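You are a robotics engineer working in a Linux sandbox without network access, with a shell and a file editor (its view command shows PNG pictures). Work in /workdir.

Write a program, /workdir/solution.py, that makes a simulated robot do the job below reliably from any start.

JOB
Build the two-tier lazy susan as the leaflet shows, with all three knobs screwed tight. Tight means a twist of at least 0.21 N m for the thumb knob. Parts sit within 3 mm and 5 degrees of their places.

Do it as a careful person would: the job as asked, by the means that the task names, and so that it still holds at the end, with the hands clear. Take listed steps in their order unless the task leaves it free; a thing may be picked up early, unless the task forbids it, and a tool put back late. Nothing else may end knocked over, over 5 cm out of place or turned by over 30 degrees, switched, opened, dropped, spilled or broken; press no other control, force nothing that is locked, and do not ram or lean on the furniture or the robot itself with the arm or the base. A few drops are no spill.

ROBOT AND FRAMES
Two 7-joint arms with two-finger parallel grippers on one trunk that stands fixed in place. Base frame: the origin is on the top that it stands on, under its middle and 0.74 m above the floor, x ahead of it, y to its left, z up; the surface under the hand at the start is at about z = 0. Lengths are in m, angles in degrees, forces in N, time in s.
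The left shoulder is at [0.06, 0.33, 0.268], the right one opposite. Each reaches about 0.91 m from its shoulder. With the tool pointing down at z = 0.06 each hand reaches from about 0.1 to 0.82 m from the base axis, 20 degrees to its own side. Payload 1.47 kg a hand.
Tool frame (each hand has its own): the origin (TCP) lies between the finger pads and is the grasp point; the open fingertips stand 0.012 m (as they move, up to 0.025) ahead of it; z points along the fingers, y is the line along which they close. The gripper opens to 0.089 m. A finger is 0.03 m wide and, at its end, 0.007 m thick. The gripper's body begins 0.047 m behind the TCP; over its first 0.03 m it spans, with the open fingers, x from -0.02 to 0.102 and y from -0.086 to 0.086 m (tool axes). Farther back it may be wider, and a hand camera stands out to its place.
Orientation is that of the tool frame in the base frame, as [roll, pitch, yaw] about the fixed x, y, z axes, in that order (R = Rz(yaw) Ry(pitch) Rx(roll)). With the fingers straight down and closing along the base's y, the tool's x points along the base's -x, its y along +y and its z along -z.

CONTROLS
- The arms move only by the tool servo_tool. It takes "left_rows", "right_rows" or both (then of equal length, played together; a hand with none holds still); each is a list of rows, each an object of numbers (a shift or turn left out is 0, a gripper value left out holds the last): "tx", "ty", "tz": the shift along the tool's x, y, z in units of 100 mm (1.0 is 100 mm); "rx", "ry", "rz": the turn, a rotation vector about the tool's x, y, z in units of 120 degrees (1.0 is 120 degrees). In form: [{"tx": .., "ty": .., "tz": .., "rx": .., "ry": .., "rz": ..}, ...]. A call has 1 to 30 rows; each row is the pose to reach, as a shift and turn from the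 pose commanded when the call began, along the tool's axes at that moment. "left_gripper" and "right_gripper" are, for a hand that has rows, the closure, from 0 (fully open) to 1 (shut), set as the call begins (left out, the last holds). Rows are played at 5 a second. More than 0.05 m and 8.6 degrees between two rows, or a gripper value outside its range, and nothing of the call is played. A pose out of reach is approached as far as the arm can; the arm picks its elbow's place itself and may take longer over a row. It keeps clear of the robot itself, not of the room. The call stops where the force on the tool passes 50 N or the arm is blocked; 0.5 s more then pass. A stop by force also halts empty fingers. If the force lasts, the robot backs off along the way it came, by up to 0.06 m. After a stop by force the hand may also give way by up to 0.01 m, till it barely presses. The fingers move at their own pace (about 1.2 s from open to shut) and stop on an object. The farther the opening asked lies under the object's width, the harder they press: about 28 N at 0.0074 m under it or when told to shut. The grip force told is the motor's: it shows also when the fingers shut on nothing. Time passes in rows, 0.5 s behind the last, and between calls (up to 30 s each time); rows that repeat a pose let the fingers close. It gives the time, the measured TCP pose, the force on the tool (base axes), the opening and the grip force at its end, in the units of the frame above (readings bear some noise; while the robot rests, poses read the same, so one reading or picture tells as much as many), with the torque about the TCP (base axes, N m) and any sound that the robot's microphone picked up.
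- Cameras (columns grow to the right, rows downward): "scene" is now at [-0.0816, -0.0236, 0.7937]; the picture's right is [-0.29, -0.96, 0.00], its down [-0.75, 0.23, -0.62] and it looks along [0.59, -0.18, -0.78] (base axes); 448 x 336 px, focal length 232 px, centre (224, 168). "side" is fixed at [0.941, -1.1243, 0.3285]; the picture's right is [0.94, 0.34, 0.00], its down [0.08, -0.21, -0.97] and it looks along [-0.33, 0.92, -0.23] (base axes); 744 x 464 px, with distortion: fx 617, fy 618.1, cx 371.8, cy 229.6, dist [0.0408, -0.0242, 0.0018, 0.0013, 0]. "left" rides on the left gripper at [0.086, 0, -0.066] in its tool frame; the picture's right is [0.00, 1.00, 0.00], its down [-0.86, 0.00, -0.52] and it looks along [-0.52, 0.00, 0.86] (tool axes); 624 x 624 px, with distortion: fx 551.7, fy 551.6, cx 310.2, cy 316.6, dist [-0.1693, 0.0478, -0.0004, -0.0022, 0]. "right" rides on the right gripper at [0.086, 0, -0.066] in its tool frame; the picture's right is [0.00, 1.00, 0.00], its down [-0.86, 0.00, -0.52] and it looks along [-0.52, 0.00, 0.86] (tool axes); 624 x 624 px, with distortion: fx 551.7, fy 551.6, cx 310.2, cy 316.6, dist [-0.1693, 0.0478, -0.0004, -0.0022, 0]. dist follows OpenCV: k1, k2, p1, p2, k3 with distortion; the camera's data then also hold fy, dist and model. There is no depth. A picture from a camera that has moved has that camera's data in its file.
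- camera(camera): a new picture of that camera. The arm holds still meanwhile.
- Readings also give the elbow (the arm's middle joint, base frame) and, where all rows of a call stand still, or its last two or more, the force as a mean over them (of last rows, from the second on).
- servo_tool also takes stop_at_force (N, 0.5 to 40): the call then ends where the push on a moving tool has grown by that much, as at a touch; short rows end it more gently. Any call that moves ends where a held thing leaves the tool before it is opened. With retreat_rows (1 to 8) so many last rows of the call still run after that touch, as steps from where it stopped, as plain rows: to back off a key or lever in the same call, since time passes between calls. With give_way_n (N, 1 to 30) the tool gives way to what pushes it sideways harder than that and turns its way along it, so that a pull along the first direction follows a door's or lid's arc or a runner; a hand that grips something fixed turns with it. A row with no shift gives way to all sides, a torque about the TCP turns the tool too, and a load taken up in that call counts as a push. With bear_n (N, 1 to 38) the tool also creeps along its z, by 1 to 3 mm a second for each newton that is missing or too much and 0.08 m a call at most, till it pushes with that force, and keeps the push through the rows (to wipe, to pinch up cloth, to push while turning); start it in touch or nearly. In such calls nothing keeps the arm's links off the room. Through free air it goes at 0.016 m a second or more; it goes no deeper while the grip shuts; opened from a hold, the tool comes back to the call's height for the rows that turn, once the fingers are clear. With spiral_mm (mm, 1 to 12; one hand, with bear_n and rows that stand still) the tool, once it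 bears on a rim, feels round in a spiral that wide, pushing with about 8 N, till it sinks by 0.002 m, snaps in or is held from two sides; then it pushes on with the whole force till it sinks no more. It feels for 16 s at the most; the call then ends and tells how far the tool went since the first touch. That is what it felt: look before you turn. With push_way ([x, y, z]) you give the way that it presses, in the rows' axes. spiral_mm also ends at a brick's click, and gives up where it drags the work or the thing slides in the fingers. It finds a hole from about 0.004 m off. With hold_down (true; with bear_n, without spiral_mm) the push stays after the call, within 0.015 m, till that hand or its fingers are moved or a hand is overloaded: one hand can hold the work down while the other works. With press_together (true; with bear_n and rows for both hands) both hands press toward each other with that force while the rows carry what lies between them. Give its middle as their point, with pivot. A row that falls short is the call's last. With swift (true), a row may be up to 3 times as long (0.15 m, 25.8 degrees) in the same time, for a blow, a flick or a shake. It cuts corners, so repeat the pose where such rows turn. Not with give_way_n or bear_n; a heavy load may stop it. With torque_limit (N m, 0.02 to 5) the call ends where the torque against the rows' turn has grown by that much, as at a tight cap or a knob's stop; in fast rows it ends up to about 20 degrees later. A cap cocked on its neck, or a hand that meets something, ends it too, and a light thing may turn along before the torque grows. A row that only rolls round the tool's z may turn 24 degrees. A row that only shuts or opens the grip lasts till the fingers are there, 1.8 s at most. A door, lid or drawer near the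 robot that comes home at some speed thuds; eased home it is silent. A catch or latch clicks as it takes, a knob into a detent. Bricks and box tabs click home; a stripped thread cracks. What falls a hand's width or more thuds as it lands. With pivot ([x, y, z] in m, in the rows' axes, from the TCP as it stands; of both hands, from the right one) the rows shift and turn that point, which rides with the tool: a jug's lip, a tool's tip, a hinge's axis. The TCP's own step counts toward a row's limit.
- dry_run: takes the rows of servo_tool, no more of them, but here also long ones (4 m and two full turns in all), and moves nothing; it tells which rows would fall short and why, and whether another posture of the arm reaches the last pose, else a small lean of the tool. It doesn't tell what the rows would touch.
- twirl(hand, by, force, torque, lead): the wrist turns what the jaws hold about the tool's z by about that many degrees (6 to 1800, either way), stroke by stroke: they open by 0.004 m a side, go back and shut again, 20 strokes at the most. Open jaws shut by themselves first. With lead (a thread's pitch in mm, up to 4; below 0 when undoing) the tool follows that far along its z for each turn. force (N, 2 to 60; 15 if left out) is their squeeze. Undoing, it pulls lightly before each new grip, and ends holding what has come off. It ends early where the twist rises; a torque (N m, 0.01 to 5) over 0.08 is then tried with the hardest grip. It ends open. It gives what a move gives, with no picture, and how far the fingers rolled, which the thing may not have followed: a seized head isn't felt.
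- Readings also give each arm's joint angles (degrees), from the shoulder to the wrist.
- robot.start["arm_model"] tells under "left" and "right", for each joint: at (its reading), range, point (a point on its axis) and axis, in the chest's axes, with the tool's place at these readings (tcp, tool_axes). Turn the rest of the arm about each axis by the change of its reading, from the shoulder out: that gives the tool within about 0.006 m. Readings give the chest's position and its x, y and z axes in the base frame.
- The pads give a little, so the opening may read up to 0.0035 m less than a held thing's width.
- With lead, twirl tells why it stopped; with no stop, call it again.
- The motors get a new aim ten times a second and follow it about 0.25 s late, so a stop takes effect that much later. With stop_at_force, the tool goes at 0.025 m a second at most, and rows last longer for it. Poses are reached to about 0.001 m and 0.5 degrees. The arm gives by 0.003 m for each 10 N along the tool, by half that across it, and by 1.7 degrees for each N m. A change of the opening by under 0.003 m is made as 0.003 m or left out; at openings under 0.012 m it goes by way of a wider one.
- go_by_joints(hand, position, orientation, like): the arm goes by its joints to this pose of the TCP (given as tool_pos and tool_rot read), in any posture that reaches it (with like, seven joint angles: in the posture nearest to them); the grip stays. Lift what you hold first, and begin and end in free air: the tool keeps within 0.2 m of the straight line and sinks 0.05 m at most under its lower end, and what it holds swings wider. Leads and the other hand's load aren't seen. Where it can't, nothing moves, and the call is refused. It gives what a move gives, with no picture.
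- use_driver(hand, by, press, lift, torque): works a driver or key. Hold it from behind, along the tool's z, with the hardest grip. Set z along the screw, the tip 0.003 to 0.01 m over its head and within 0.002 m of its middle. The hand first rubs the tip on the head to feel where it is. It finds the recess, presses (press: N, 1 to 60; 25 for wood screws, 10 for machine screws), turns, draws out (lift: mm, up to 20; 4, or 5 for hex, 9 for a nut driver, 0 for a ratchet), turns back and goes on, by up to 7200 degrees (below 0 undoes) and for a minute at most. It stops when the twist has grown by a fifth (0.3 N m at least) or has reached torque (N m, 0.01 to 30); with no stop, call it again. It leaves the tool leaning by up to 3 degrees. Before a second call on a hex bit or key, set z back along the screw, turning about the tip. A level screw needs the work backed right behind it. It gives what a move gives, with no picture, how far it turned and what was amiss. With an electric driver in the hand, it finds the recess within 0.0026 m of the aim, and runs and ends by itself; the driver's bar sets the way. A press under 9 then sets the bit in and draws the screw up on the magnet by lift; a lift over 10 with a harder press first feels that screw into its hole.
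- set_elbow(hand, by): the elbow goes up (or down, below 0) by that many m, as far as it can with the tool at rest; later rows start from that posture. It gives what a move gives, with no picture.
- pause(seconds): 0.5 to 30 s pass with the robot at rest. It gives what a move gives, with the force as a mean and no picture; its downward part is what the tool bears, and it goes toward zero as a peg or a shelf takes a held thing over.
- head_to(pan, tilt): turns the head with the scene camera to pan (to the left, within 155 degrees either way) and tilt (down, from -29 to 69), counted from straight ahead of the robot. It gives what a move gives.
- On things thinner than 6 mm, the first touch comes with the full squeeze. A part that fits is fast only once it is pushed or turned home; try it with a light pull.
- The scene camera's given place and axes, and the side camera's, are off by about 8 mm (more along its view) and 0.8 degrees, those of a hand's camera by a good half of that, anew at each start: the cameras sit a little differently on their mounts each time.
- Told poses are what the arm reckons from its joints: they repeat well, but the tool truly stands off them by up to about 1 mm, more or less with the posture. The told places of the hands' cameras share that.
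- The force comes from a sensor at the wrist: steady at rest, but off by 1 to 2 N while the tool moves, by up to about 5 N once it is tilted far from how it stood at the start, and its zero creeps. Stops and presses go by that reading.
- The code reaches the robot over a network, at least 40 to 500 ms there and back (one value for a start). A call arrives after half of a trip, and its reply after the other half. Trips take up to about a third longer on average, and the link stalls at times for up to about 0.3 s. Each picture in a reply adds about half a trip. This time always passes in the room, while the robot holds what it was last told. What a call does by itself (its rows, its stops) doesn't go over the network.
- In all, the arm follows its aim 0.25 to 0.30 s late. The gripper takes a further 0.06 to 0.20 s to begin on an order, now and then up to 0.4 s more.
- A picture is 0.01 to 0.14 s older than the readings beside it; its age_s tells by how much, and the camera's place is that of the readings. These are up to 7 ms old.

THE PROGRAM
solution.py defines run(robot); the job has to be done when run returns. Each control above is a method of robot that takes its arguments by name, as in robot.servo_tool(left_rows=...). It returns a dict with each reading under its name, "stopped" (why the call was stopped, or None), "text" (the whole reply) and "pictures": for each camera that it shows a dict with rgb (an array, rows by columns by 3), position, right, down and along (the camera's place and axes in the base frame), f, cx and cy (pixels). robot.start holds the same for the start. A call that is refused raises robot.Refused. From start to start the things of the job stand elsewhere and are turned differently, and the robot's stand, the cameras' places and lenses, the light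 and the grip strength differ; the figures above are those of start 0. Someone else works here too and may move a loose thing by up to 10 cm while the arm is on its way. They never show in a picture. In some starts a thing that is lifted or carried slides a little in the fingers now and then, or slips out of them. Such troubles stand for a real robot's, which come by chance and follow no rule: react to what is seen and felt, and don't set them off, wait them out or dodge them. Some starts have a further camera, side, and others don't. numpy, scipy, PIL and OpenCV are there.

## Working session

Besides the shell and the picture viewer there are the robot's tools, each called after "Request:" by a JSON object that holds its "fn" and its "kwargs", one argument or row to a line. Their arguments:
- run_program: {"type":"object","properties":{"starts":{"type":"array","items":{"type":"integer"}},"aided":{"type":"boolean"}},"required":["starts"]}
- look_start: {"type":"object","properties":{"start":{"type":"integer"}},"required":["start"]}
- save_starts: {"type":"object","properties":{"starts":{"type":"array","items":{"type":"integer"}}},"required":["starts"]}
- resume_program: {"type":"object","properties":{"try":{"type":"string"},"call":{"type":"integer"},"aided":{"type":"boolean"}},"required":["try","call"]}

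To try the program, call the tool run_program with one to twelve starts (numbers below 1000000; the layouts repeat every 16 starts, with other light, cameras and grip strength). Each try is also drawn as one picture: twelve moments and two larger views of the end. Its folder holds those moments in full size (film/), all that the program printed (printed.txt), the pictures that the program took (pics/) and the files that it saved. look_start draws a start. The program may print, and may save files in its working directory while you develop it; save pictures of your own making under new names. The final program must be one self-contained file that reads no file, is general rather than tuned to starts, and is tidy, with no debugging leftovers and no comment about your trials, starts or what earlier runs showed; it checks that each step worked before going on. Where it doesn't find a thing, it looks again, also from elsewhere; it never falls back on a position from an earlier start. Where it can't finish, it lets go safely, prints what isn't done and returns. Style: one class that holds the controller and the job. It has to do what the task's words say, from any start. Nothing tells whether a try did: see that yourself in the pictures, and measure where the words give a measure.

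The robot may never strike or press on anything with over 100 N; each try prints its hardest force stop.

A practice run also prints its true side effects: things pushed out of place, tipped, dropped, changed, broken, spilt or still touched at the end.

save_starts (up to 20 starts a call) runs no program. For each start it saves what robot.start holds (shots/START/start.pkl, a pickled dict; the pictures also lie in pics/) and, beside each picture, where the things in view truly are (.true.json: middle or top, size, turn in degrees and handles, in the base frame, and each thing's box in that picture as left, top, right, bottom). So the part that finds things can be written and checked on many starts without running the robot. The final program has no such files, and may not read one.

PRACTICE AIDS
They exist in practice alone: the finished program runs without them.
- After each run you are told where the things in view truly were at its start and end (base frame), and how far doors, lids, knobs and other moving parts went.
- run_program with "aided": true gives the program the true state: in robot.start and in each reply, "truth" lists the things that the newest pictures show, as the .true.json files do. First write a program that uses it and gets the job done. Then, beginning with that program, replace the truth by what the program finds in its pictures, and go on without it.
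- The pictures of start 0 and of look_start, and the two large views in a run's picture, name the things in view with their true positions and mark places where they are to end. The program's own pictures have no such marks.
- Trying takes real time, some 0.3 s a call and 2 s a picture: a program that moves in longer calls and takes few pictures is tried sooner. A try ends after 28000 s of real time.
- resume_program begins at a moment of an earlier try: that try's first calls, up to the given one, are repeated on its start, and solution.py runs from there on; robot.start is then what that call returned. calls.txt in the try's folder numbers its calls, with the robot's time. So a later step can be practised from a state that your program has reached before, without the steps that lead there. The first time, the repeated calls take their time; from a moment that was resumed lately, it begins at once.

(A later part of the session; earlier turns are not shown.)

```bash
cd /workdir && sed -n 1,520p p2.py
```

```text
def leaflet_points(pose):
    return apply(pose @ LEAFLET_LEAN, grid(0, span(0.22, 4 * MM), np.arange(0, 0.315, 4 * MM)))


def find_cloth(views):
    """Points over the ground that the yellow cloth may cover."""
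    points = [np.empty((0, 3))]
    for view in views:
        yellow = colour_mask(view, (36, 70), 0.62) & (view.hidden == 0)
        rows, columns = np.nonzero(cv2.morphologyEx(yellow.astype(np.uint8), cv2.MORPH_OPEN, np.ones((15, 15)))[::4, ::4])
        if len(rows):
            points += [on_plane(view, np.c_[columns, rows] * 4, 0.05) + (0, 0, 0.06)]
    return np.vstack(points)


def looks_bare(views, points):
    """Whether the pictures show an even surface without any edge under and round these points."""
    patch = np.vstack(points[::25, None] * (1, 1, 0) + grid(span(0.012, 3 * MM), span(0.012, 3 * MM), 0.005))
    shares = []
    for view in views:
        at = nearest(view, project(view, patch))
        if not view.hidden[at].any():
            shares.append(np.mean(edge_maps(view)[(slice(None), *at)].max(0) > 190))
    return bool(shares) and np.median(shares) < 0.01


# ---------------------------------------------------------------- room to move

SIDES = {"left": 1, "right": -1}
FULL_GAP = 0.0888
UPPER_ARM, FOREARM, FULL_REACH = 0.298, 0.351, 0.644
CELL = 2 * MM


@lru_cache(maxsize=32)
def hand_points(gap):
    """Points over the fingers, the gripper's body, the camera and the wrist, in the tool frame."""
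    body = [((-0.022, -0.086, -0.077), (0.03, 0.086, -0.047)), ((0.03, -0.05, -0.077), (0.102, 0.05, -0.047)),
            ((-0.04, -0.06, -0.115), (0.115, 0.06, -0.085)), ((-0.05, -0.05, -0.19), (0.05, 0.05, -0.115)),
            ((-0.1, -0.1, -0.29), (0.1, 0.1, -0.2))]
    boxes = [(box, 7 * MM) for box in finger_boxes(gap)] + [(box, 0.012 - box[1][2] / 12) for box in body]
    return np.vstack([grid(*(np.linspace(a, b, 2 + int((b - a) / spacing)) for a, b in zip(*box)))
                      for box, spacing in boxes])


def cells(points):
    return (np.clip(points[..., 0] / CELL + 0.5, 0, 499).astype(int),
            np.clip(points[..., 1] / CELL + 500.5, 0, 999).astype(int))


def height_map(points, margin):
    """The height of the highest point within margin of each cell of the table."""
    heights = np.full((500, 1000), -0.01, np.float32)
    np.maximum.at(heights, cells(points), points[:, 2].astype(np.float32))
    return cv2.dilate(heights, round_kernel(2 * round(margin / CELL) + 1))


def headroom(heights, tools, points, floor=0.0):
    """How far points that ride on the tool stay above a height map and a floor."""
    points = apply(tools, points)
    return (points[..., 2] - np.maximum(heights[cells(points)], floor)).min(-1)


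def shoulder(hand):
    return np.array([0.06, 0.33 * SIDES[hand], 0.268])


def bearing(hand, pose):
    x, y, _ = pose[:3, 3] - shoulder(hand)
    return np.degrees(np.arctan2(y, x))


def wrist_offset(hand, tool):
    """Where the wrist stands from the shoulder at this tool pose."""
    x, y, z = (tool[:3, 3] - shoulder(hand)) @ tool[:3, :3]
    share = 1 - 0.076 / np.hypot(x, y)
    return tool[:3, :3] @ (share * x, share * y, z - 0.247)


def spare_reach(hand, tool):
    """How much farther the arm could stretch at this tool pose."""
    return FULL_REACH - norm(wrist_offset(hand, tool))


def arm_shape(hand, tool, swivel):
    """Heading of the shoulder joint and frame of the upper arm, with the elbow swung by swivel to the right."""
    x, y, z = wrist = wrist_offset(hand, tool)
    reach = np.clip(norm(wrist), 0.1, FULL_REACH)
    bend = np.arccos((UPPER_ARM ** 2 + reach ** 2 - FOREARM ** 2) / (2 * UPPER_ARM * reach)) + 10.2 * DEG
    raised = turn("yxy", (-bend / DEG, swivel, -np.arctan2(z, np.hypot(x, y)) / DEG))
    ahead = np.arctan2(y, x) / DEG
    heading = ahead + np.arctan2(raised[1, 0], max(raised[0, 0], 0.05)) / DEG
    return heading, shift(*shoulder(hand)) @ turn("z", ahead) @ raised


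def arm_room(hand, tool, swivel, leaflet):
    """How far the arm stays from the leaflet's top edge. The upper arm's housing bulges to the right."""
    heading, upper = arm_shape(hand, tool, swivel)
    shaft = apply(upper, grid(np.arange(12) * 0.025, 0, 0))
    housing = shaft[:7] - np.outer([0.075] * 5 + [0.06, 0.04], turn("z", heading)[:3, 1])
    forearm = np.linspace(apply(upper, [(0.293, 0, -0.0525)])[0], shoulder(hand) + wrist_offset(hand, tool), 12)
    radii = np.r_[0.05, 0.054, 0.058, [0.062] * 16, [0.08] * 12]
    edge = apply(leaflet @ LEAFLET_LEAN, grid(0, span(0.21, 0.015), 0.303))
    return (norm(edge[:, None] - np.vstack([housing, shaft, forearm]), axis=2) - radii).min()


def recline(hand, tool):
    """How many degrees the upper arm leans back, which takes the elbow where no camera has looked."""
    _, upper = arm_shape(hand, tool, 0)
    return -np.arcsin(upper[0, 0]) / DEG


def reaching(hand, ahead, radius, height):
    """The tool pose that points down at this bearing and distance from the shoulder."""
    return shift(*shoulder(hand)[:2], height) @ turn("z", ahead) @ shift(radius) @ pointing_down(0)


def best_swivel(hand, leaflet):
    """The least swing of the elbow that keeps the shoulder off the leaflet over the arm's half of the table."""
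    tools = [reaching(hand, ahead, 0.53, 0.04) for ahead in range(-30, 40, 15)]
    return max((0, 12, 20), key=lambda swivel: min(0.008, *(arm_room(hand, tool, swivel, leaflet) for tool in tools)))


def drawn_back(hand, tool, distance):
    return shift(*(turn("z", bearing(hand, tool)) @ shift(-distance))[:3, 3]) @ tool


def within_reach(hand, tool, spare=0.0):
    """The tool pose, drawn toward the shoulder as far as the arm needs."""
    for _ in range(3):
        tool = drawn_back(hand, tool, 1.1 * max(spare - spare_reach(hand, tool), 0))
    return tool


def pointing_down(heading, pitch=0):
    return turn("xz", (180, heading)) @ turn("y", pitch)


def coordinates(hand, tool):
    """Position, lean and heading of the tool; the heading is unwrapped to suit the wrist's range."""
    axis = np.cross((0, 0, -1), tool[:3, 2])
    lean = axis * np.arctan2(norm(axis), -tool[2, 2]) / (norm(axis) + 1e-12)
    ahead = bearing(hand, tool)
    heading = ahead + wrap(yaw_of(twist([0, 0, 0, *-lean]) @ tool) - ahead)
    return np.r_[tool[:3, 3], lean[:2], heading * DEG]


def tool_at(place):
    return twist([*place[:5], 0]) @ pointing_down(place[5] / DEG)


def eased(way, stride):
    """Tool poses along a way of coordinates that start and end gently."""
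    steps = np.diff(way, axis=0)
    lengths = np.maximum(norm(steps[:, :3], axis=1) / stride, norm(steps[:, 3:], axis=1) / (6 * DEG))
    marks = np.r_[0, np.cumsum(lengths + 1e-9)]
    count = int(marks[-1]) + 3
    progress = np.cumsum(np.minimum(np.minimum(np.arange(count) + 1, count - np.arange(count)), 3))
    places = [np.interp(progress / progress[-1] * marks[-1], marks, column) for column in np.transpose(way)]
    return [tool_at(place) for place in np.transpose(places)]


def row(step):
    values = np.r_[step[:3, 3] * 10, Rotation.from_matrix(step[:3, :3]).as_rotvec() / (120 * DEG)]
    return dict(zip(("tx", "ty", "tz", "rx", "ry", "rz"), map(float, values)))


Grasp = namedtuple("Grasp", "tool width cost seats")
Plan = namedtuple("Plan", "cost hand kind pose grasp width target")


def grasp(tip, width, pitch=0, roll=0, spin=0, cost=0, seats=True):
    """A grip with the fingertips at tip (mm, in the part's frame); seats if it will do for fitting the part."""
    fingers = turn("z", spin) @ shift(*np.multiply(tip, MM)) @ pointing_down(0, pitch) @ turn("z", roll)
    return Grasp(fingers @ shift(z=-fingertip(width * MM)), width * MM, cost, seats)


GRASPS = {
    "ring": [grasp((0, 46 * side, 2.2), 18, pitch) for side in (1, -1) for pitch in (0, -10)],
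    "lower tier": [grasp((0, 0, 5.5), 24)] + [grasp((0, 93.5 * side, 7), 3, cost=8) for side in (1, -1)],
    "post": [grasp((0, 0, 71), 12, pitch) for pitch in (0, -10, 10, 20)]
            + [grasp((6.8, 0, z), 12, -38, seats=False) for z in (62, 78)]
            + [grasp((-3, 0, z), 12, -90, seats=False) for z in (50, 25, 75)],
    "upper tier": [grasp((0, 93.5 * side, 5.5), 3, spin=spin) for side in (1, -1) for spin in range(0, 120, 15)],
    "knob": [grasp((0, 0, 9), 28), grasp((0, 0, 13), 28, 15), grasp((0, 0, 13), 28, -15)]
            + [grasp((0, 0, 17), 28, cost=1, seats=False), grasp((3, 0, 13.5), 28, -38, seats=False)]
            + [grasp((-7, 0, 22), 28, -85, seats=False)]
            + [grasp((-4, 0, 15), 30, -90, roll, cost=2, seats=False) for roll in (90, -90)]
            + [grasp((0, 0, 7.5), 16, 142, seats=False), grasp((0, 0, 13), 16, 180, seats=False)],
}
DISCS = ("base", "ring", "lower tier", "upper tier")
SYMMETRY = {"ring": 15, "lower tier": 15, "post": 90, "upper tier": 120, "knob": 15}
SUPPORT = {"ring": "base", "lower tier": "base", "post": "lower tier", "upper tier": "lower tier", "knob": "upper tier"}
ENTRY = {"ring": 0.006, "lower tier": 0.019, "post": 0.018, "upper tier": 0.014, "knob": 0.004}
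CAUGHT = {"ring": 0.004, "lower tier": 0.008, "post": 0.008, "upper tier": 0.006, "knob": 0.0015}
BOARD_HEIGHT = 0.009
RIM_SAG = 1.8
THREAD_TRAVEL = 0.006
TIGHT, TIGHT_AIM = 0.225, 0.28
WORK_AREA = (0.56, 0.0, 0.28, 0.8)


def resting(kind, pose):
    """The pose, raised or lowered till the part would rest on one of the boards."""
    return shift(z=BOARD_HEIGHT - apply(pose, CLOUDS[kind])[:, 2].min()) @ pose


def refit(views, kind, pose, play=0.006, extras=(), guests=()):
    """Pose of a part that is expected within play of pose, or None if it isn't there."""
    model = [*MODELS[kind], *extras]
    if kind in DISCS:
        found, quality, _ = fit_disc(views, model, pose, play, guests)
        return found if quality > 0.42 else None
    near = span(min(play, 0.006), MM)
    found = search(views, model, pose, (near, near, span(play, 1.5 * MM), 0, 0, 0))
    lean = 0.2 if abs(pose[2, 2]) > 0.999 else 4
    found, _ = fit(views, model, found, (3, 3, 3, lean, lean, 8 * (kind == "post")), found @ middle_of(kind), reach=6)
    shapes, least = (POST_END, 0.48) if kind == "post" else (model, 0.38)
    return found if edge_score(views, shapes, found) > least else None


def post_slide(view, pose):
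    """How far a held post has slid from pose: its top face mirrors the black gripper, its sides don't."""
    heights = np.arange(0.07, 0.104, MM / 4)
    face = apply(pose, grid(0, 0, heights)) + grid(0.006, span(2 * MM, MM), 0)[:, None]
    at = nearest(view, project(view, face))
    light = view.rgb[at].mean((0, 2))
    steps = np.flatnonzero((light[5:] < 0.65 * light[:-5]) & (view.hidden[at][2, 5:] == 0))
    return 0.0995 - heights[steps[0]] if len(steps) else 0.0


def held_pose(views, kind, hold):
    """Where the carried part sits in the tool frame, given where it sat when it was gripped."""
    views = [SimpleNamespace(**{**vars(view), "pose": inv(view.tool) @ view.pose}) for view in views]
    model, pads = MODELS[kind], shift(z=fingertip(views[0].gap) - 0.005)
    if kind == "post":
        slide = post_slide(views[-1], hold)
        if slide < 0.004:
            return hold
        views = [view for view in views if abs(post_slide(view, hold) - slide) < 0.002]
        leans = (0, 0, 0, span(1.5 * DEG, DEG / 4), span(6 * DEG, DEG / 4), 0)
        return search(views, model, hold @ shift(z=-slide), leans, pads)
    views = views[-1:]
    if kind == "knob":
        slid = search(views, model, hold, (0, 0, np.arange(32) * MM / 2, 0, 0, 0), pads)
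        moved = slid[2, 3] > hold[2, 3] + 0.002 and edge_score(views, model, slid) > edge_score(views, model, hold) + 0.15
        return slid if moved else hold
    slides = (span(3 * MM, 1.5 * MM), span(MM, MM), np.arange(8) * MM, span(8 * DEG, DEG), span(8 * DEG, 2 * DEG), 0)
    kept, slid = (fit(views, model, start, (0.5, 0.7, 0.7, 2, 1, 1), pads, reach=6)
                  for start in (hold, search(views, model, hold, slides, pads)))
    return slid[0] if slid[1] > kept[1] + 0.15 else kept[0]


# ---------------------------------------------------------------- the robot and its job

class LazySusanBuilder:
    """Works with one arm at a time. A step that fails raises RuntimeError and is tried again."""

    def __init__(self, robot):
        self.robot = robot
        self.reading, self.tools = {}, {}
        self.note(robot.start)
        self.hand = "left"
        self.mounts = {hand: told_mount(robot.start["pictures"][hand], self.tools[hand]) for hand in SIDES}
        self.corrections = {hand: np.eye(4) for hand in SIDES}
        self.load = None
        self.axis = None
        self.inspector = None
        self.built = {kind: [] for kind in SEATS}
        self.loose = {kind: [] for kind in GRASPS}
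        self.leaflet = None
        self.swivels = {"left": 12, "right": 0}
        self.clutter = np.empty((0, 3))
        self.table = None
        self.surveys = 0
        self.overview = []

    # ------------------------------------------------------------ moving

    def note(self, reply):
        self.reading = reply
        for hand in SIDES:
            rotation = Rotation.from_euler("xyz", reply[hand + "_tool_rot"], degrees=True)
            self.tools[hand] = frame(reply[hand + "_tool_pos"], rotation)

    @property
    def tool(self):
        return self.tools[self.hand]

    @property
    def gap(self):
        return self.reading[self.hand + "_finger_gap"]

    def follow(self, poses, **options):
        """Plays the tool poses as rows; returns whether they all were played."""
        start = self.tool
        for first in range(0, len(poses), 30):
            some = poses[first:first + 30]
            rows = {self.hand + "_rows": [row(inv(start) @ pose) for pose in some]}
            self.note(self.robot.servo_tool(**rows, **options))
            if self.reading["stopped"]:
                return False
            start = some[-1]
        return True

    def glide(self, way, stride, **options):
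        poses = [within_reach(self.hand, pose) for pose in eased(way, stride)]
        if not self.follow(poses + poses[-1:], **options):
            reason = self.reading["stopped"]
            if "blocked" in reason:
                reached = np.argmin([norm(pose - self.tool) for pose in poses])
                self.follow(poses[reached::-1][:4])
            raise RuntimeError(f"a move was cut short: {reason}")
        if norm((self.tool - poses[-1])[:3, 3]) > 0.005 or angle_between(self.tool, poses[-1]) > 3:
            raise RuntimeError("the arm fell short of its aim")

    def move(self, goal):
        """A short straight move close to things, which ends if the tool meets one."""
        self.glide([coordinates(self.hand, pose) for pose in (self.tool, goal)], 0.005, stop_at_force=12)

    def obstacles(self, but=None):
        things = [(kind, pose) for kind, poses in self.loose.items() for pose in poses if pose is not but]
        things += [(kind, self.axis @ seat) for kind, seats in self.built.items() for seat in seats]
        return np.vstack([self.clutter] + [apply(pose, CLOUDS[kind]) for kind, pose in things])

    def clearance(self, tools):
        """How far the hand and its load stay above everything known, at these tool poses."""
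        points = hand_points(round(self.gap, 3))
        if self.load:
            slid = shift(z=0.016 * (self.load.kind == "post")) @ self.load.hold
            points = np.vstack([points, apply(slid, CLOUDS[self.load.kind])])
        return headroom(height_map(self.obstacles(), 0.014), np.array(tools), points, 0.03)

    def travel(self, goal):
        """Goes to goal on an arc over whatever is in the way; a load is kept back from the table's far edge."""
        start, end = (coordinates(self.hand, pose) for pose in (self.tool, goal))
        length = norm(end[:2] - start[:2]) + 0.1 * norm(end[3:] - start[3:])
        marks = np.linspace(0, length, 2 + int(length / 0.006))
        way = np.linspace(start, end, len(marks))
        if self.load:
            ramps = np.maximum(start[0] - 2.5 * marks, end[0] - (length - marks))
            way[:, 0] = np.minimum(way[:, 0], np.maximum(ramps, self.table.max_bound[0] - 0.11))
        needed = way[:, 2] + 0.014 - self.clearance([tool_at(place) for place in way])
        way[:, 2] = np.maximum(way[:, 2], (needed - np.abs(marks[:, None] - marks)).max(1))
        self.glide([start, *way, end], 0.022 if self.load else 0.04)

    def descend(self, depth, stride=MM, force=3.5):
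        """Lowers the tool by depth or till it touches something; returns whether it touched."""
        drops = np.linspace(0, depth, 2 + int(depth / stride))[1:]
        return not self.follow([shift(z=-drop) @ self.tool for drop in drops], stop_at_force=force)

    def grip(self, gap):
        self.follow([self.tool], **{self.hand + "_gripper": float(np.clip(1 - gap / FULL_GAP, 0, 1))})

    def room(self, hand, tool):
        return np.inf if self.leaflet is None else arm_room(hand, tool, self.swivels[hand], self.leaflet)

    def shoulder_angle(self, tool):
        return -SIDES[self.hand] * arm_shape(self.hand, tool, self.swivels[self.hand])[0]

    def set_posture(self, ahead, height):
        """Takes the arm by its joints to the working posture: elbow up, camera on the far side."""
        tool = reaching(self.hand, ahead, 0.51, height)
        first = self.shoulder_angle(tool)
        like = np.array([first, 8, -SIDES[self.hand] * ahead - first, 95, 0, 79, 0])
        self.note(self.robot.go_by_joints(hand=self.hand, position=tool[:3, 3].tolist(),
                                          orientation=[180, 0, float(ahead)], like=like.tolist()))

    def raise_elbow(self):
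        """Brings the arm from its first posture to the working one."""
        x, y, z = self.tool[:3, 3]
        way = np.vstack([np.linspace((0, 0, 0), (0, 0, 0.38 - z), 6)[1:],
                         np.linspace((0, 0, 0.38 - z), (0.5 - x, 0.33 * SIDES[self.hand] - y, 0.38 - z), 16)[1:]])
        self.follow([shift(*step) @ self.tool for step in way])
        self.set_posture(0, 0.36)

    def face(self, spot):
        """Swings the raised hand round toward spot and restores the working posture."""
        ahead = bearing(self.hand, spot)
        self.travel(reaching(self.hand, ahead, 0.51, 0.32))
        with suppress(self.robot.Refused):
            self.set_posture(ahead, 0.32)

    def park(self):
        self.face(shift(0.54, 0.5 * SIDES[self.hand]))

    def use(self, hand):
        """Makes this the working hand, with the other one parked."""
        if hand != self.hand:
            self.park()
        self.hand = hand
        if abs(self.reading[hand + "_joint angles"][0] - self.shoulder_angle(self.tool)) > 25:
            self.face(self.tool)

    # ------------------------------------------------------------ looking

    def look(self):
        picture = self.robot.camera(camera=self.hand)["pictures"][self.hand]
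        view = make_view(picture, self.gap, self.mounts[self.hand], self.corrections[self.hand])
        self.tools[self.hand] = view.tool
        return view

    def look_from(self, tool):
        """A view from this tool pose, or from as near to it as reach and obstacles allow."""
        for _ in range(2):
            tool = within_reach(self.hand, tool, 0.012)
            tool = max((drawn_back(self.hand, tool, distance) for distance in np.arange(9) * 0.008),
                       key=lambda option: min(self.room(self.hand, option), 0.01))
            tool = shift(z=max(0.022 - self.clearance(tool), 0)) @ tool
        self.travel(tool)
        return self.look()

    def look_at(self, spot, distance, heading, pitch=12):
        """A view of a spot; close to the shoulder the hand leans outward, so that the arm needn't fold up."""
        for lean in range(0, 30, 4):
            attitude = turn("yz", (lean, bearing(self.hand, spot))) @ pointing_down(heading, pitch)
            tool = shift(*(spot - attitude @ CAMERA_MOUNT @ shift(z=distance))[:3, 3]) @ attitude
            if recline(self.hand, tool) < 30:
                break
        return self.look_from(tool)

    def scan(self):
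        """Views from high up along this arm's half of the table, from other places at each survey."""
        x, pitch, offset = [(0.54, 24, 0), (0.6, 12, 0.05), (0.5, 26, 0.025)][self.surveys % 3]
        self.grip(FULL_GAP)
        return [self.look_from(shift(x, y * SIDES[self.hand], 0.34) @ pointing_down(0, pitch))
                for y in np.linspace(0.06, 0.6, 5) + offset]

    def calibrate(self, kind, pose):
        """Finds how the camera sits on this hand from views of a part from several sides."""
        sights = []
        for heading, pitch, distance in ((-85, 8, 0.3), (0, 22, 0.33), (85, 8, 0.3), (0, -5, 0.33)):
            view = self.look_at(pose, distance, heading, pitch)
            own = refit([view], kind, pose, play=0.02)
            if own is None:
                raise RuntimeError(f"the {kind} isn't where it was")
            points, uv, normals = model_edges(view, MODELS[kind], inv(view.pose) @ own)
            shown = view.hidden[nearest(view, uv)] == 0
            sights.append((view, points[shown], uv[shown], normals[shown]))

        def misfit(x):
            errors = [((pixels(view, apply(inv(view.told @ twist(x[:6])) @ pose @ twist(x[6:]), points)) - uv)
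                       * normals).sum(1) for view, points, uv, normals in sights]
            return np.concatenate([*errors, x * np.repeat((200, 150, 10, 10), 3)])

        best = least_squares(misfit, np.zeros(12), x_scale=MM)
        if np.std(best.fun) > 0.8:
            raise RuntimeError(f"the views of the {kind} disagree")
        self.corrections[self.hand] = twist(best.x[:6])

    def find_surroundings(self):
        views = []
        for hand, side in SIDES.items():
            self.use(hand)
            for y in (0.06, 0.4):
                spot = shift(0.5, (y + 0.05 * (self.surveys % 3)) * side, 0.36)
                views.append(self.look_from(spot @ pointing_down(0, -3)))
        self.leaflet = find_leaflet(views)
        if self.leaflet is None:
            raise RuntimeError("the leaflet wasn't seen")
        self.clutter = np.vstack([leaflet_points(self.leaflet), find_cloth(views)])
        self.swivels = {hand: best_swivel(hand, self.leaflet) for hand in SIDES}

    def get_ready(self):
        """Finds the obstacles, calibrates both cameras and takes stock of the parts."""
        if self.leaflet is None:
            self.find_surroundings()
        overview = []
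        for hand in sorted(SIDES, key=lambda hand: hand != self.hand):
            self.use(hand)
            views = self.scan()
            self.mask_leaflet(views)
            half = (0.56, 0.3 * SIDES[hand], 0.28, 0.45)
            discs = self.find_discs(views, ("lower tier", "upper tier", "base"), half)
            if not discs:
                raise RuntimeError(f"the {hand} camera saw no part")
            self.calibrate(*min(discs.items(), key=lambda disc: apart(disc[1], shift(0.5, half[1])) + (disc[0] == "base")))
            for view in views:
                correct_view(view, self.corrections[hand])
            overview += views
        self.take_stock(overview)
        self.table = Delaunay([pose[:2, 3] for poses in [[self.axis], *self.loose.values()] for pose in poses])
        holders = [apply(pose, cloud([solid(12, 0, 12, sides=4)], 4 * MM)) for pose in self.loose["post"]]
        self.clutter = np.vstack([self.clutter, *holders])

    def mask_leaflet(self, views):
        for view in views:
            points = leaflet_points(self.leaflet)[::7]
            ahead = apply(inv(view.pose), points)
            points = points[norm(ahead[:, :2], axis=1) < 1.1 * ahead[:, 2]]
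            if len(points):
                paint(view.hidden, view, points)

    @staticmethod
    def find_discs(views, kinds, region):
        found = {}
        for kind in kinds:
            pose = find_disc([without(view, found.items()) for view in views], MODELS[kind], region)
            if pose is not None:
                found[kind] = pose
        return found

    def lacking(self, kind):
        return len(SEATS[kind]) - len(self.built[kind])

    def take_stock(self, views):
        """Finds what is built so far and all the parts that are still loose."""
        self.mask_leaflet(views)
        self.overview = views
        for view in views:
            edge_maps(view)
        kinds = [kind for kind in ("lower tier", "upper tier", "ring") if self.lacking(kind)]
        discs = self.find_discs(views, kinds + ["base"] * self.lacking("lower tier"), WORK_AREA)
        if "base" in discs:
            self.axis, self.built["base"] = levelled(discs["base"]), SEATS["base"]
        elif self.axis is None:
            raise RuntimeError("the base wasn't seen")
        elif self.built["lower tier"]:
```

```bash
cd /workdir && sed -n 521,1020p p2.py
```

```text
            self.find_carousel(views)
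        for kind in DISCS[1:]:
            self.loose[kind] = [discs[kind]] if kind in discs else []
        self.loose["knob"] = self.off_seats("knob", find_knobs(views, WORK_AREA))
        posts = []
        for candidates, least in ((standing_posts, 0.43), (fallen_posts, 0.53)):
            if len(posts) < self.lacking("post"):
                posts += self.off_seats("post", find_posts(views, candidates(views, WORK_AREA), least))
        self.loose["post"] = posts

    def find_carousel(self, views):
        deck = self.top_deck()
        region = (*self.axis[:2, 3], 0.1, 0.1)
        pose = find_disc(views, round_solids(MODELS[deck]), region, SEATS[deck][0][2, 3])
        if pose is not None:
            self.axis = shift(*(pose - self.axis)[:2, 3]) @ self.axis

    def top_deck(self):
        return "upper tier" if self.built["upper tier"] else "lower tier"

    def survey(self):
        views = []
        for hand in sorted(SIDES, key=lambda hand: hand != self.hand):
            self.use(hand)
            views += self.scan()
        self.take_stock(views)

    def rise(self, kind, pose):
        """How far a part stands above the height of its seat."""
        return (pose - self.axis @ SEATS[kind][0])[2, 3]

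    def off_seats(self, kind, poses):
        """Those of the poses that are nowhere near a seat, however the carousel is turned."""
        return [pose for pose in poses if abs(apart(pose, self.axis) - SEATS[kind][0][0, 3]) > 0.01
                or abs(self.rise(kind, pose)) > 0.025 or tilt_of(pose) > 20]

    def is_seated(self, kind, pose):
        return tilt_of(pose) < 3 and self.rise(kind, pose) < 0.0035 + THREAD_TRAVEL * (kind == "knob")

    def inspect(self, kind):
        """Measures the assembly from close by and notes which parts of this kind are in place."""
        support = SUPPORT[kind]
        self.grip(FULL_GAP)
        spot = self.axis @ shift(z=SEATS[support][0][2, 3] + 0.04 * (support == "lower tier"))
        swing = 45 + 10 * (self.surveys % 3)
        views = [self.look_at(spot, 0.25, heading, 15) for heading in (swing, -swing)]
        self.loose[kind] = self.off_seats(kind, self.loose[kind])
        if kind.endswith("tier"):
            self.inspect_tier(views, kind)
        else:
            self.inspect_seats(views, kind)
        self.inspector = self.hand

    def inspect_tier(self, views, kind):
        pose = refit(views, kind, self.axis @ SEATS[kind][0], 0.009, self.standing_on(kind))
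        self.built[kind] = []
        if pose is None:
            self.measure_deck(views, SUPPORT[kind])
        elif self.is_seated(kind, pose):
            self.built[kind] = SEATS[kind]
            self.follow_deck(pose)
        else:
            self.loose[kind] = [pose]

    def inspect_seats(self, views, kind):
        deck = SUPPORT[kind]
        vacant = [inv(self.axis @ SEATS[deck][0]) @ seat for seat in self.free_seats(kind)]
        self.measure_deck(views, deck, placed(MODELS[kind], vacant))
        self.built[kind] = []
        for seat in SEATS[kind]:
            pose = refit(views, kind, self.axis @ seat, 0.009)
            if pose is not None and self.is_seated(kind, pose):
                self.built[kind].append(seat @ shift(z=self.rise(kind, pose) * (kind == "knob")))
            elif pose is not None:
                self.loose[kind].insert(0, pose)
        self.measure_deck(views, deck)

    def measure_deck(self, views, deck, guests=()):
        seat = self.axis @ SEATS[deck][0]
        pose = refit(views, deck, seat, 0.009, self.standing_on(deck), guests)
        if pose is None:
            raise RuntimeError(f"the {deck} isn't where it was")
        self.follow_deck(pose)
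        self.axis[2, 3] = np.clip(self.axis[2, 3] + pose[2, 3] - seat[2, 3], -0.002, 0.002)

    def follow_deck(self, pose):
        self.axis = shift(*pose[:2, 3], self.axis[2, 3]) @ turn("z", yaw_of(pose))

    def standing_on(self, deck):
        """The solids of fitted posts and knobs that show above a part, in that part's frame."""
        shapes = [shape for kind in ("post", "knob")
                  for shape in placed(MODELS[kind], [inv(SEATS[deck][0]) @ seat for seat in self.built[kind]])]
        return [shape for shape in shapes if shape.z1 > 0.008]

    # ------------------------------------------------------------ planning

    def free_seats(self, kind, turned=0):
        return [self.axis @ turn("z", turned) @ seat @ shift(z=THREAD_TRAVEL * (kind == "knob"))
                for seat in SEATS[kind] if all(apart(seat, taken) > 0.02 for taken in self.built[kind])]

    def maps(self, but=None):
        return [height_map(self.obstacles(but), margin) for margin in (0.004, 0.014)]

    def strain(self, hand, tool, gap, maps, floor=0.0):
        """How awkward a tool pose is; infinite where the hand can't get there."""
        if -tool[2, 2] < np.cos(58 * DEG) or abs(tool[2, 1]) > 0.45:
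            return np.inf
        lean = np.arccos(min(-tool[2, 2], 1))
        spare = min(spare_reach(hand, shift(z=z) @ tool) for z in (0, 0.05)) - 0.03 * lean ** 2
        if spare < 0.001 or recline(hand, shift(z=0.06) @ tool) > 36:
            return np.inf
        ahead = bearing(hand, tool) * DEG
        roll = abs(coordinates(hand, tool)[5] - ahead)
        tight, roomy = (headroom(heights, tool, hand_points(gap), floor) for heights in maps)
        room = self.room(hand, tool) - 0.02 * lean ** 2
        if tight < -0.001 or room < 0 or roll + lean / 2 > 150 * DEG:
            return np.inf
        outward = max(tool[:2, 2] @ (np.cos(ahead), np.sin(ahead)) - 0.2, 0)
        posture = 0.3 * roll ** 2 + 4 * lean + 4 * outward + 8 * abs(tool[2, 1])
        return posture + 60 * max(0.02 - spare, 0) + (120 * max(0.025 - room, 0)) ** 2 + 2 * (roomy < -0.001)

    def plan(self, kind, pose, targets, maps, seating=True):
        """The easiest way for one hand to bring a part to one of the targets, or None."""
        spins = [turn("z", angle) for angle in range(0, 360, SYMMETRY[kind])]

        def easiest(hand, way, poses):
            floors = [apply(place, CLOUDS[kind])[:, 2].min() for place in poses]
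            options = [(self.strain(hand, place @ spin @ way.tool, way.width + 0.016, maps, floor), place @ spin)
                       for place, floor in zip(poses, floors) for spin in spins]
            return min(options, key=lambda option: option[0])

        plans = []
        for hand, way in product(SIDES, GRASPS[kind] if targets else []):
            cost, source = easiest(hand, way, [pose])
            if cost < np.inf and (way.seats or not seating):
                more, target = easiest(hand, way, targets)
                cost += more + way.cost + 0.5 * (hand != self.hand)
                spin = inv(pose) @ source
                plans.append(Plan(cost, hand, kind, pose, spin @ way.tool, way.width, target @ inv(spin)))
        return min((plan for plan in plans if plan.cost < np.inf), key=lambda plan: plan.cost, default=None)

    def bare_places(self, kind, attitudes, toward, but=None):
        """Yields, spot by spot and nearest first, the poses in which a part could be put down there."""
        heights = height_map(self.obstacles(but), 0.03)
        spots = [shift(x, y) for x, y in grid(np.arange(0.36, 0.72, 0.03), span(0.66, 0.03))
                 if (self.table.find_simplex(grid((x - 0.01, x + 0.04), y)) >= 0).all()]
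        for spot in sorted(spots, key=lambda spot: apart(spot, toward)):
            poses = [resting(kind, spot @ attitude @ inv(middle_of(kind))) for attitude in attitudes]
            poses = [pose for pose in poses if apart(spot, self.axis) > 0.17 and headroom(heights, pose, CLOUDS[kind]) > 0
                     and looks_bare(self.overview, apply(pose, CLOUDS[kind]))]
            if poses:
                yield poses

    def plan_aside(self, kind, pose, toward):
        """A plan to stand a part on a bare spot, or else to lay it down, at best so that it can be stood up next."""
        maps = self.maps(but=pose)
        on_side = [turn("yz", (90, angle)) for angle in range(0, 360, 30) if kind not in DISCS]
        stands = sum(islice(self.bare_places(kind, [np.eye(4)], toward, pose), 0, 45, 3), [])
        lies = sum(islice(self.bare_places(kind, on_side, toward, pose), 0, 45, 4), [])
        rated = []
        for plan in filter(None, (self.plan(kind, pose, [place], maps, seating=False) for place in stands + lies)):
            cost = plan.cost + 25 * apart(plan.target, toward)
            if tilt_of(plan.target) > 20:
                sequel = self.plan(kind, plan.target, stands[:4], [maps[1]] * 2, seating=False)
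                cost += 5 + sequel.cost if sequel else 22
            rated.append((cost, plan))
        if not rated:
            raise RuntimeError(f"no hand can take hold of the {kind}")
        return min(rated, key=lambda pair: pair[0])[1]

    # ------------------------------------------------------------ handling parts

    def pick(self, plan):
        """Looks at the part from two sides, grips it and lifts it clear."""
        kind, pose, opening = plan.kind, plan.pose, plan.width + 0.016
        self.use(plan.hand)
        if self.room(self.hand, pose @ plan.grasp) < 0.05:
            self.face(pose)
        self.grip(0.06)
        top = apply(pose, CLOUDS[kind])[:, 2].max()
        lift = shift(z=top + 0.015 - apply(pose @ plan.grasp, hand_points(opening))[:, 2].min())
        heading = coordinates(self.hand, pose @ plan.grasp)[5] / DEG - bearing(self.hand, pose)
        distance = 0.26 if kind.endswith("tier") else 0.2
        views = [self.look_at(pose @ middle_of(kind), distance, heading - np.copysign(60, heading), 5)]
        for _ in range(4):
            pose = refit(views, kind, pose)
            if pose is None or refit(views[-1:], kind, pose, play=MM) is None:
                raise RuntimeError(f"the {kind} isn't where it was")
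            if len(views) > 1 and apart(pose @ plan.grasp, self.tool) < 0.003:
                break
            self.travel(lift @ pose @ plan.grasp)
            views.append(self.look())
        self.move(lift @ pose @ plan.grasp)
        if apart(pose @ plan.grasp, self.tool) > 0.004:
            raise RuntimeError(f"the {kind} is out of reach")
        self.grip(opening)
        if self.descend(lift[2, 3], 3 * MM, 5) and self.tool[2, 3] > (pose @ plan.grasp)[2, 3] + 0.0035:
            raise RuntimeError(f"the fingers met something above the {kind}")
        self.grip(0)
        if abs(self.gap - plan.width) > min(0.004, plan.width / 2):
            raise RuntimeError(f"the fingers didn't close on the {kind}")
        hold = inv(self.look().tool) @ pose
        hold = shift(y=-(hold @ plan.grasp)[1, 3]) @ hold
        if plan.width < 0.005:
            hold = shift(z=0.02) @ turn("x", np.copysign(RIM_SAG, hold[1, 3])) @ shift(z=-0.02) @ hold
        self.load = SimpleNamespace(kind=kind, gripped=hold, hold=hold, width=self.gap, origin=pose, views=[])
        self.loose[kind] = [other for other in self.loose[kind] if other is not plan.pose]
        self.move(shift(z=0.028) @ self.tool)

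    def holding(self):
        return self.load is not None and self.gap > self.load.width / 2

    def check_load(self):
        """Makes sure that the part is still held well and sees how it sits in the fingers."""
        load = self.load
        if not self.holding():
            raise RuntimeError(f"the {load.kind} slipped out of the fingers")
        load.views = [*load.views[-1:], self.look()]
        load.hold = held_pose(load.views, load.kind, load.gripped)
        if load.kind != "post" and norm((load.hold - load.gripped)[:3, 3]) > 0.004:
            raise RuntimeError(f"the {load.kind} slid in the fingers")
        return load.views[-1]

    def lower_load(self, target, height):
        """Lowers the load from height onto target; returns whether it went home without catching."""
        self.move(shift(z=height) @ target @ inv(self.load.hold))
        before = self.torque()
        self.descend(height + 0.004)
        levered = self.load.kind == "upper tier" and norm(self.torque() - before) > 0.22
        return (self.tool @ self.load.hold - target)[2, 3] < CAUGHT[self.load.kind] and not levered

    def release(self):
        """Opens the fingers and lifts them off the part."""
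        kind, pose = self.load.kind, self.tool @ self.load.hold
        self.loose[kind].insert(0, pose)
        self.grip(self.load.width + 0.011)
        self.load = None
        lowest = apply(self.tool, hand_points(round(self.gap, 3)))[:, 2].min()
        self.move(shift(z=apply(pose, CLOUDS[kind])[:, 2].max() + 0.015 - lowest) @ self.tool)

    def seat_load(self, target):
        """Brings the load over its seat, lines it up by sight and lowers it home."""
        kind = self.load.kind
        self.travel(shift(z=ENTRY[kind] + (0.018 if kind in DISCS else 0.034)) @ target @ inv(self.load.hold))
        for dx, dy in ((0, 0), (0, 0), (1.2, 0), (-1.2, 0), (0, 1.2), (0, -1.2), (2.7, 0), (-2.7, 0), (4.4, 0), (-4.4, 0)):
            for _ in range(3):
                target = self.sight_seat(self.check_load()) @ target
                goal = shift(z=ENTRY[kind] + 0.006) @ target @ inv(self.load.hold)
                if norm(goal[:3, 3] - self.tool[:3, 3]) < 0.002 and angle_between(goal, self.tool) < 1.5:
                    break
                self.move(goal)
            aside = shift(*self.tool[:2, :2] @ (dx * MM, dy * MM))
            if self.lower_load(aside @ target, ENTRY[kind] + 0.005):
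                return self.release()
            self.move(goal)
        raise RuntimeError(f"the {kind} didn't go into its place")

    def sight_seat(self, view):
        """Measures the support past the load; returns how far it stands from where it was taken to be."""
        kind = self.load.kind
        if kind.endswith("tier"):
            return np.eye(4)
        support = SUPPORT[kind]
        before = self.axis @ SEATS[support][0]
        pose, quality = fit([without(view, [(kind, view.tool @ self.load.hold)])], MODELS[support] + self.standing_on(support),
                            before, (1, 1, 0, 0, 0, 2 * (kind != "ring")), reach=6)
        if quality < 0.3:
            raise RuntimeError(f"the {support} isn't where it was")
        self.axis = pose @ inv(SEATS[support][0])
        return pose @ inv(before)

    def set_aside(self, kind, pose, toward):
        plan = self.plan_aside(kind, pose, toward)
        self.pick(plan)
        self.put_down(plan.target)

    def put_down(self, target):
        self.travel(shift(z=0.028) @ target @ inv(self.load.hold))
        self.descend(0.042, 1.5 * MM)
        self.release()

    def turn_carousel(self, angle):
        """Pinches the top tier's rim and leads it round by angle."""
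        rim = SEATS[self.top_deck()][0][2, 3] + MODELS[self.top_deck()][0].z1
        steps = np.linspace(0, angle, 2 + int(abs(angle) / 15))
        maps = [height_map(self.clutter, margin) for margin in (0.004, 0.014)]
        options = []
        for hand, side, spin in product(SIDES, (1, -1), range(0, 360, 15)):
            pinch = grasp((0, 93.5 * side, rim / MM - 8), 3, spin=spin).tool
            if min(apart(pinch, station) for station in STATIONS) > 0.055:
                way = [self.axis @ turn("z", step) @ pinch for step in steps]
                options.append((max(self.strain(hand, tool, 0.02, maps) for tool in way), hand, way))
        cost, hand, way = min(options, key=lambda option: option[0])
        if cost == np.inf:
            raise RuntimeError("no hand can turn the carousel")
        self.use(hand)
        self.grip(0.018)
        self.travel(shift(z=0.025) @ way[0])
        if self.descend(0.025, 2 * MM):
            raise RuntimeError("the fingers met something above the rim")
        self.grip(0)
        self.glide([coordinates(hand, tool) for tool in way], 0.005)
        self.grip(0.016)
        self.axis, self.inspector = self.axis @ turn("z", angle), None
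        self.move(shift(z=0.03) @ self.tool)

    def arrange(self, kind):
        """A plan for the next part of this kind; turns the carousel or regrips the part where needed."""
        for _ in range(6):
            parts = [(pose, self.maps(but=pose)) for pose in self.loose[kind][:self.lacking(kind)]]
            if not parts:
                raise RuntimeError(f"no loose {kind} was seen")
            for angle in sorted(range(-180, 180, 20), key=abs) if self.built["lower tier"] else [0]:
                plans = [self.plan(kind, pose, self.free_seats(kind, angle), maps) for pose, maps in parts]
                if any(plans):
                    break
            if not any(plans):
                pose, _ = parts[self.surveys % len(parts)]
                self.set_aside(kind, pose, shift(0.5, pose[1, 3]) if tilt_of(pose) > 20 else shift(0.45))
            elif angle:
                self.turn_carousel(np.clip(angle + np.copysign(20, angle), -120, 120))
            else:
                return min(filter(None, plans), key=lambda plan: plan.cost)
        raise RuntimeError(f"the {kind} can't be brought to its place")

    def add(self, kind):
        """Puts all parts of a kind in their places and checks each by sight."""
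        if kind in ("ring", "lower tier"):
            self.clear_space()
        if self.inspector is None and (self.built["ring"] or self.surveys):
            self.use("left" if self.axis[1, 3] > -0.1 * SIDES[self.hand] else "right")
            self.inspect(kind)
        for _ in range(12):
            if not self.lacking(kind):
                return
            plan = self.arrange(kind)
            known = len(self.loose[kind] + self.built[kind])
            self.use(plan.hand)
            if self.inspector == plan.hand:
                self.pick(plan)
                self.seat_load(plan.target)
            self.inspect(kind)
            if len(self.loose[kind] + self.built[kind]) < known:
                raise RuntimeError(f"a {kind} has left its place")
        raise RuntimeError(f"the {kind} doesn't stay in its place")

    def clear_space(self):
        """Moves away what lies on the base, and knobs that the tiers would put out of the hand's reach."""
        for kind, room in (("lower tier", 0.1), ("ring", 0.06), ("knob", 0.135)):
            for pose in self.off_seats(kind, self.loose[kind][:3]):
                if apart(pose, self.axis) < room:
                    self.set_aside(kind, pose, pose)

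    # ------------------------------------------------------------ screwing

    def roll(self, angle, sink=0.0, stride=23, **options):
        """Rolls the tool clockwise about its own axis; returns whether it went the whole way."""
        shares = np.linspace(0, 1, 2 + int(abs(angle) / stride))[1:]
        return self.follow([self.tool @ shift(z=sink * s) @ turn("z", angle * s) for s in shares], **options)

    def torque(self):
        return np.array(self.reading[self.hand + "_wrist_torque"])

    def knob_grip(self, knob):
        """The tool pose that takes a knob across the carousel's radius, with the wrist wound back."""
        x, y, _ = knob[:3, 3] - self.axis[:3, 3]
        wound = bearing(self.hand, knob) + 70
        heading = wound + wrap(np.degrees(np.arctan2(y, x)) - wound, 180)
        return shift(x, y, 0.17) @ shift(*self.axis[:3, 3]) @ pointing_down(heading)

    def reach_knob(self, station):
        """Sets the open fingers of the hand that reaches it best round a knob."""
        def spare(hand, angle):
            return spare_reach(hand, self.axis @ turn("z", angle) @ STATIONS[station] @ shift(z=0.21) @ pointing_down(0))

        hand = max(SIDES, key=lambda hand: min(spare(hand, 0), 0.03) + 0.001 * (hand == self.hand))
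        if spare(hand, 0) < 0.005:
            self.turn_carousel(max((-90, -60, 60, 90), key=lambda angle: spare(hand, angle)))
        self.use(hand)
        self.inspect("knob")
        if self.lacking("knob"):
            raise RuntimeError("a knob isn't on its stud")
        self.grip(0.04)
        knob = self.axis @ self.built["knob"][station]
        self.travel(shift(z=0.036) @ self.knob_grip(knob))
        seen, _ = fit([self.look()], MODELS["knob"], knob, (0.3, 0.3, 0, 0, 0, 0), reach=6)
        self.move(shift(z=0.025) @ seen @ inv(knob) @ self.knob_grip(knob))
        if self.descend(0.025, 2.5 * MM, 5):
            raise RuntimeError("the fingers met something above the knob")

    def grip_knob(self):
        self.grip(0)
        if abs(self.gap - 0.028) > 0.004:
            raise RuntimeError("the fingers didn't close on the knob")

    def wind_back(self, start, rest):
        """Lets go of the knob without any twist left in the frame, and rolls back to start."""
        for _ in range(10):
            if self.torque()[2] - rest < 0.045:
                break
            self.roll(-np.clip(12 * (self.torque()[2] - rest), 1, 2.5))
        self.grip(0.037)
        angle = (coordinates(self.hand, self.tool)[5] - coordinates(self.hand, start)[5]) / DEG
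        self.roll(angle, self.tool[2, 3] - start[2, 3])

    def tighten(self, rest):
        """Turns the gripped knob in small steps; returns whether it is tight. Weak fingers slip short of the aim."""
        twists, levels = [0.0], [0.0] * 5
        for _ in range(26):
            self.roll(5)
            twists.append(self.torque()[2] - rest)
            levels.append(max(levels[-1], np.mean(twists[-2:])))
            slipping = levels[-1] - levels[-6] < 0.005
            if levels[-1] > (TIGHT if slipping else TIGHT_AIM):
                return True
        return False

    def screw(self, station):
        """Runs a knob down its stud stroke by stroke, and tightens it once it is snug."""
        self.add("knob")
        self.reach_knob(station)
        start, idle = self.tool, []
        stroke = coordinates(self.hand, start)[5] / DEG - bearing(self.hand, start) + 150
        snug = False
        for _ in range(int(4500 / stroke)):
            idle.append(self.torque()[2])
            self.grip_knob()
            tight = snug and self.tighten(np.mean(idle))
            snug = not snug and not self.roll(stroke, stroke / 360 * MM, 18, torque_limit=0.08)
            self.wind_back(start, np.mean(idle))
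            if tight:
                return self.move(shift(z=0.04) @ self.tool)
        raise RuntimeError("the knob didn't come tight")

    def check_knobs(self):
        """Looks whether all knobs have run down onto the tier, and screws any that hasn't."""
        self.inspect("knob")
        self.add("knob")
        for station in range(3):
            if self.rise("knob", self.axis @ self.built["knob"][station]) > THREAD_TRAVEL / 2:
                self.screw(station)

    # ------------------------------------------------------------ the job

    def refuge(self):
        """Where to put the load down when a step has failed."""
        load, maps = self.load, self.maps()
        attitude = shift(*-load.origin[:3, 3]) @ load.origin
        for pose, in [] if load.kind in DISCS else self.bare_places(load.kind, [attitude], shift(0.5, load.origin[1, 3])):
            if self.strain(self.hand, pose @ inv(load.hold), 0.04, maps) < np.inf:
                return pose
        return load.origin

    def let_go(self):
        """Puts down what is still held, opens the fingers and lifts the hand clear."""
        with suppress(RuntimeError):
            if self.holding():
                self.put_down(self.refuge())
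        if self.holding():
            self.descend(0.18, 2 * MM)
        self.load = None
        self.grip(min(self.gap + 0.014, FULL_GAP))
        with suppress(RuntimeError):
            self.move(shift(z=np.clip(0.22 - self.tool[2, 3], 0.01, 0.1)) @ self.tool)

    def attempt(self, step, *arguments):
        """Tries a step several times, looking over the table anew after each failure."""
        for tried in range(8):
            try:
                if tried and self.table is not None:
                    self.survey()
                step(*arguments)
                return True
            except (RuntimeError, self.robot.Refused) as trouble:
                print(f"Setback: {trouble}")
                self.surveys += 1
                self.inspector = None
                self.let_go()
        return False

    def build(self):
        steps = [("find the parts", self.get_ready), ("clear the space round the base", self.clear_space)]
        steps += [(f"fit each {kind}", self.add, kind) for kind in GRASPS]
        steps += [(f"tighten knob {station + 1}", self.screw, station) for station in range(3)]
        steps += [("check the knobs", self.check_knobs)]
        for self.hand in SIDES:
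            self.raise_elbow()
        while steps and self.attempt(*steps[0][1:]):
            steps.pop(0)
        with suppress(RuntimeError):
            self.park()
        print("Not done: " + "; ".join(step[0] for step in steps) if steps else "The lazy susan is built.")


def run(robot):
    LazySusanBuilder(robot).build()
```

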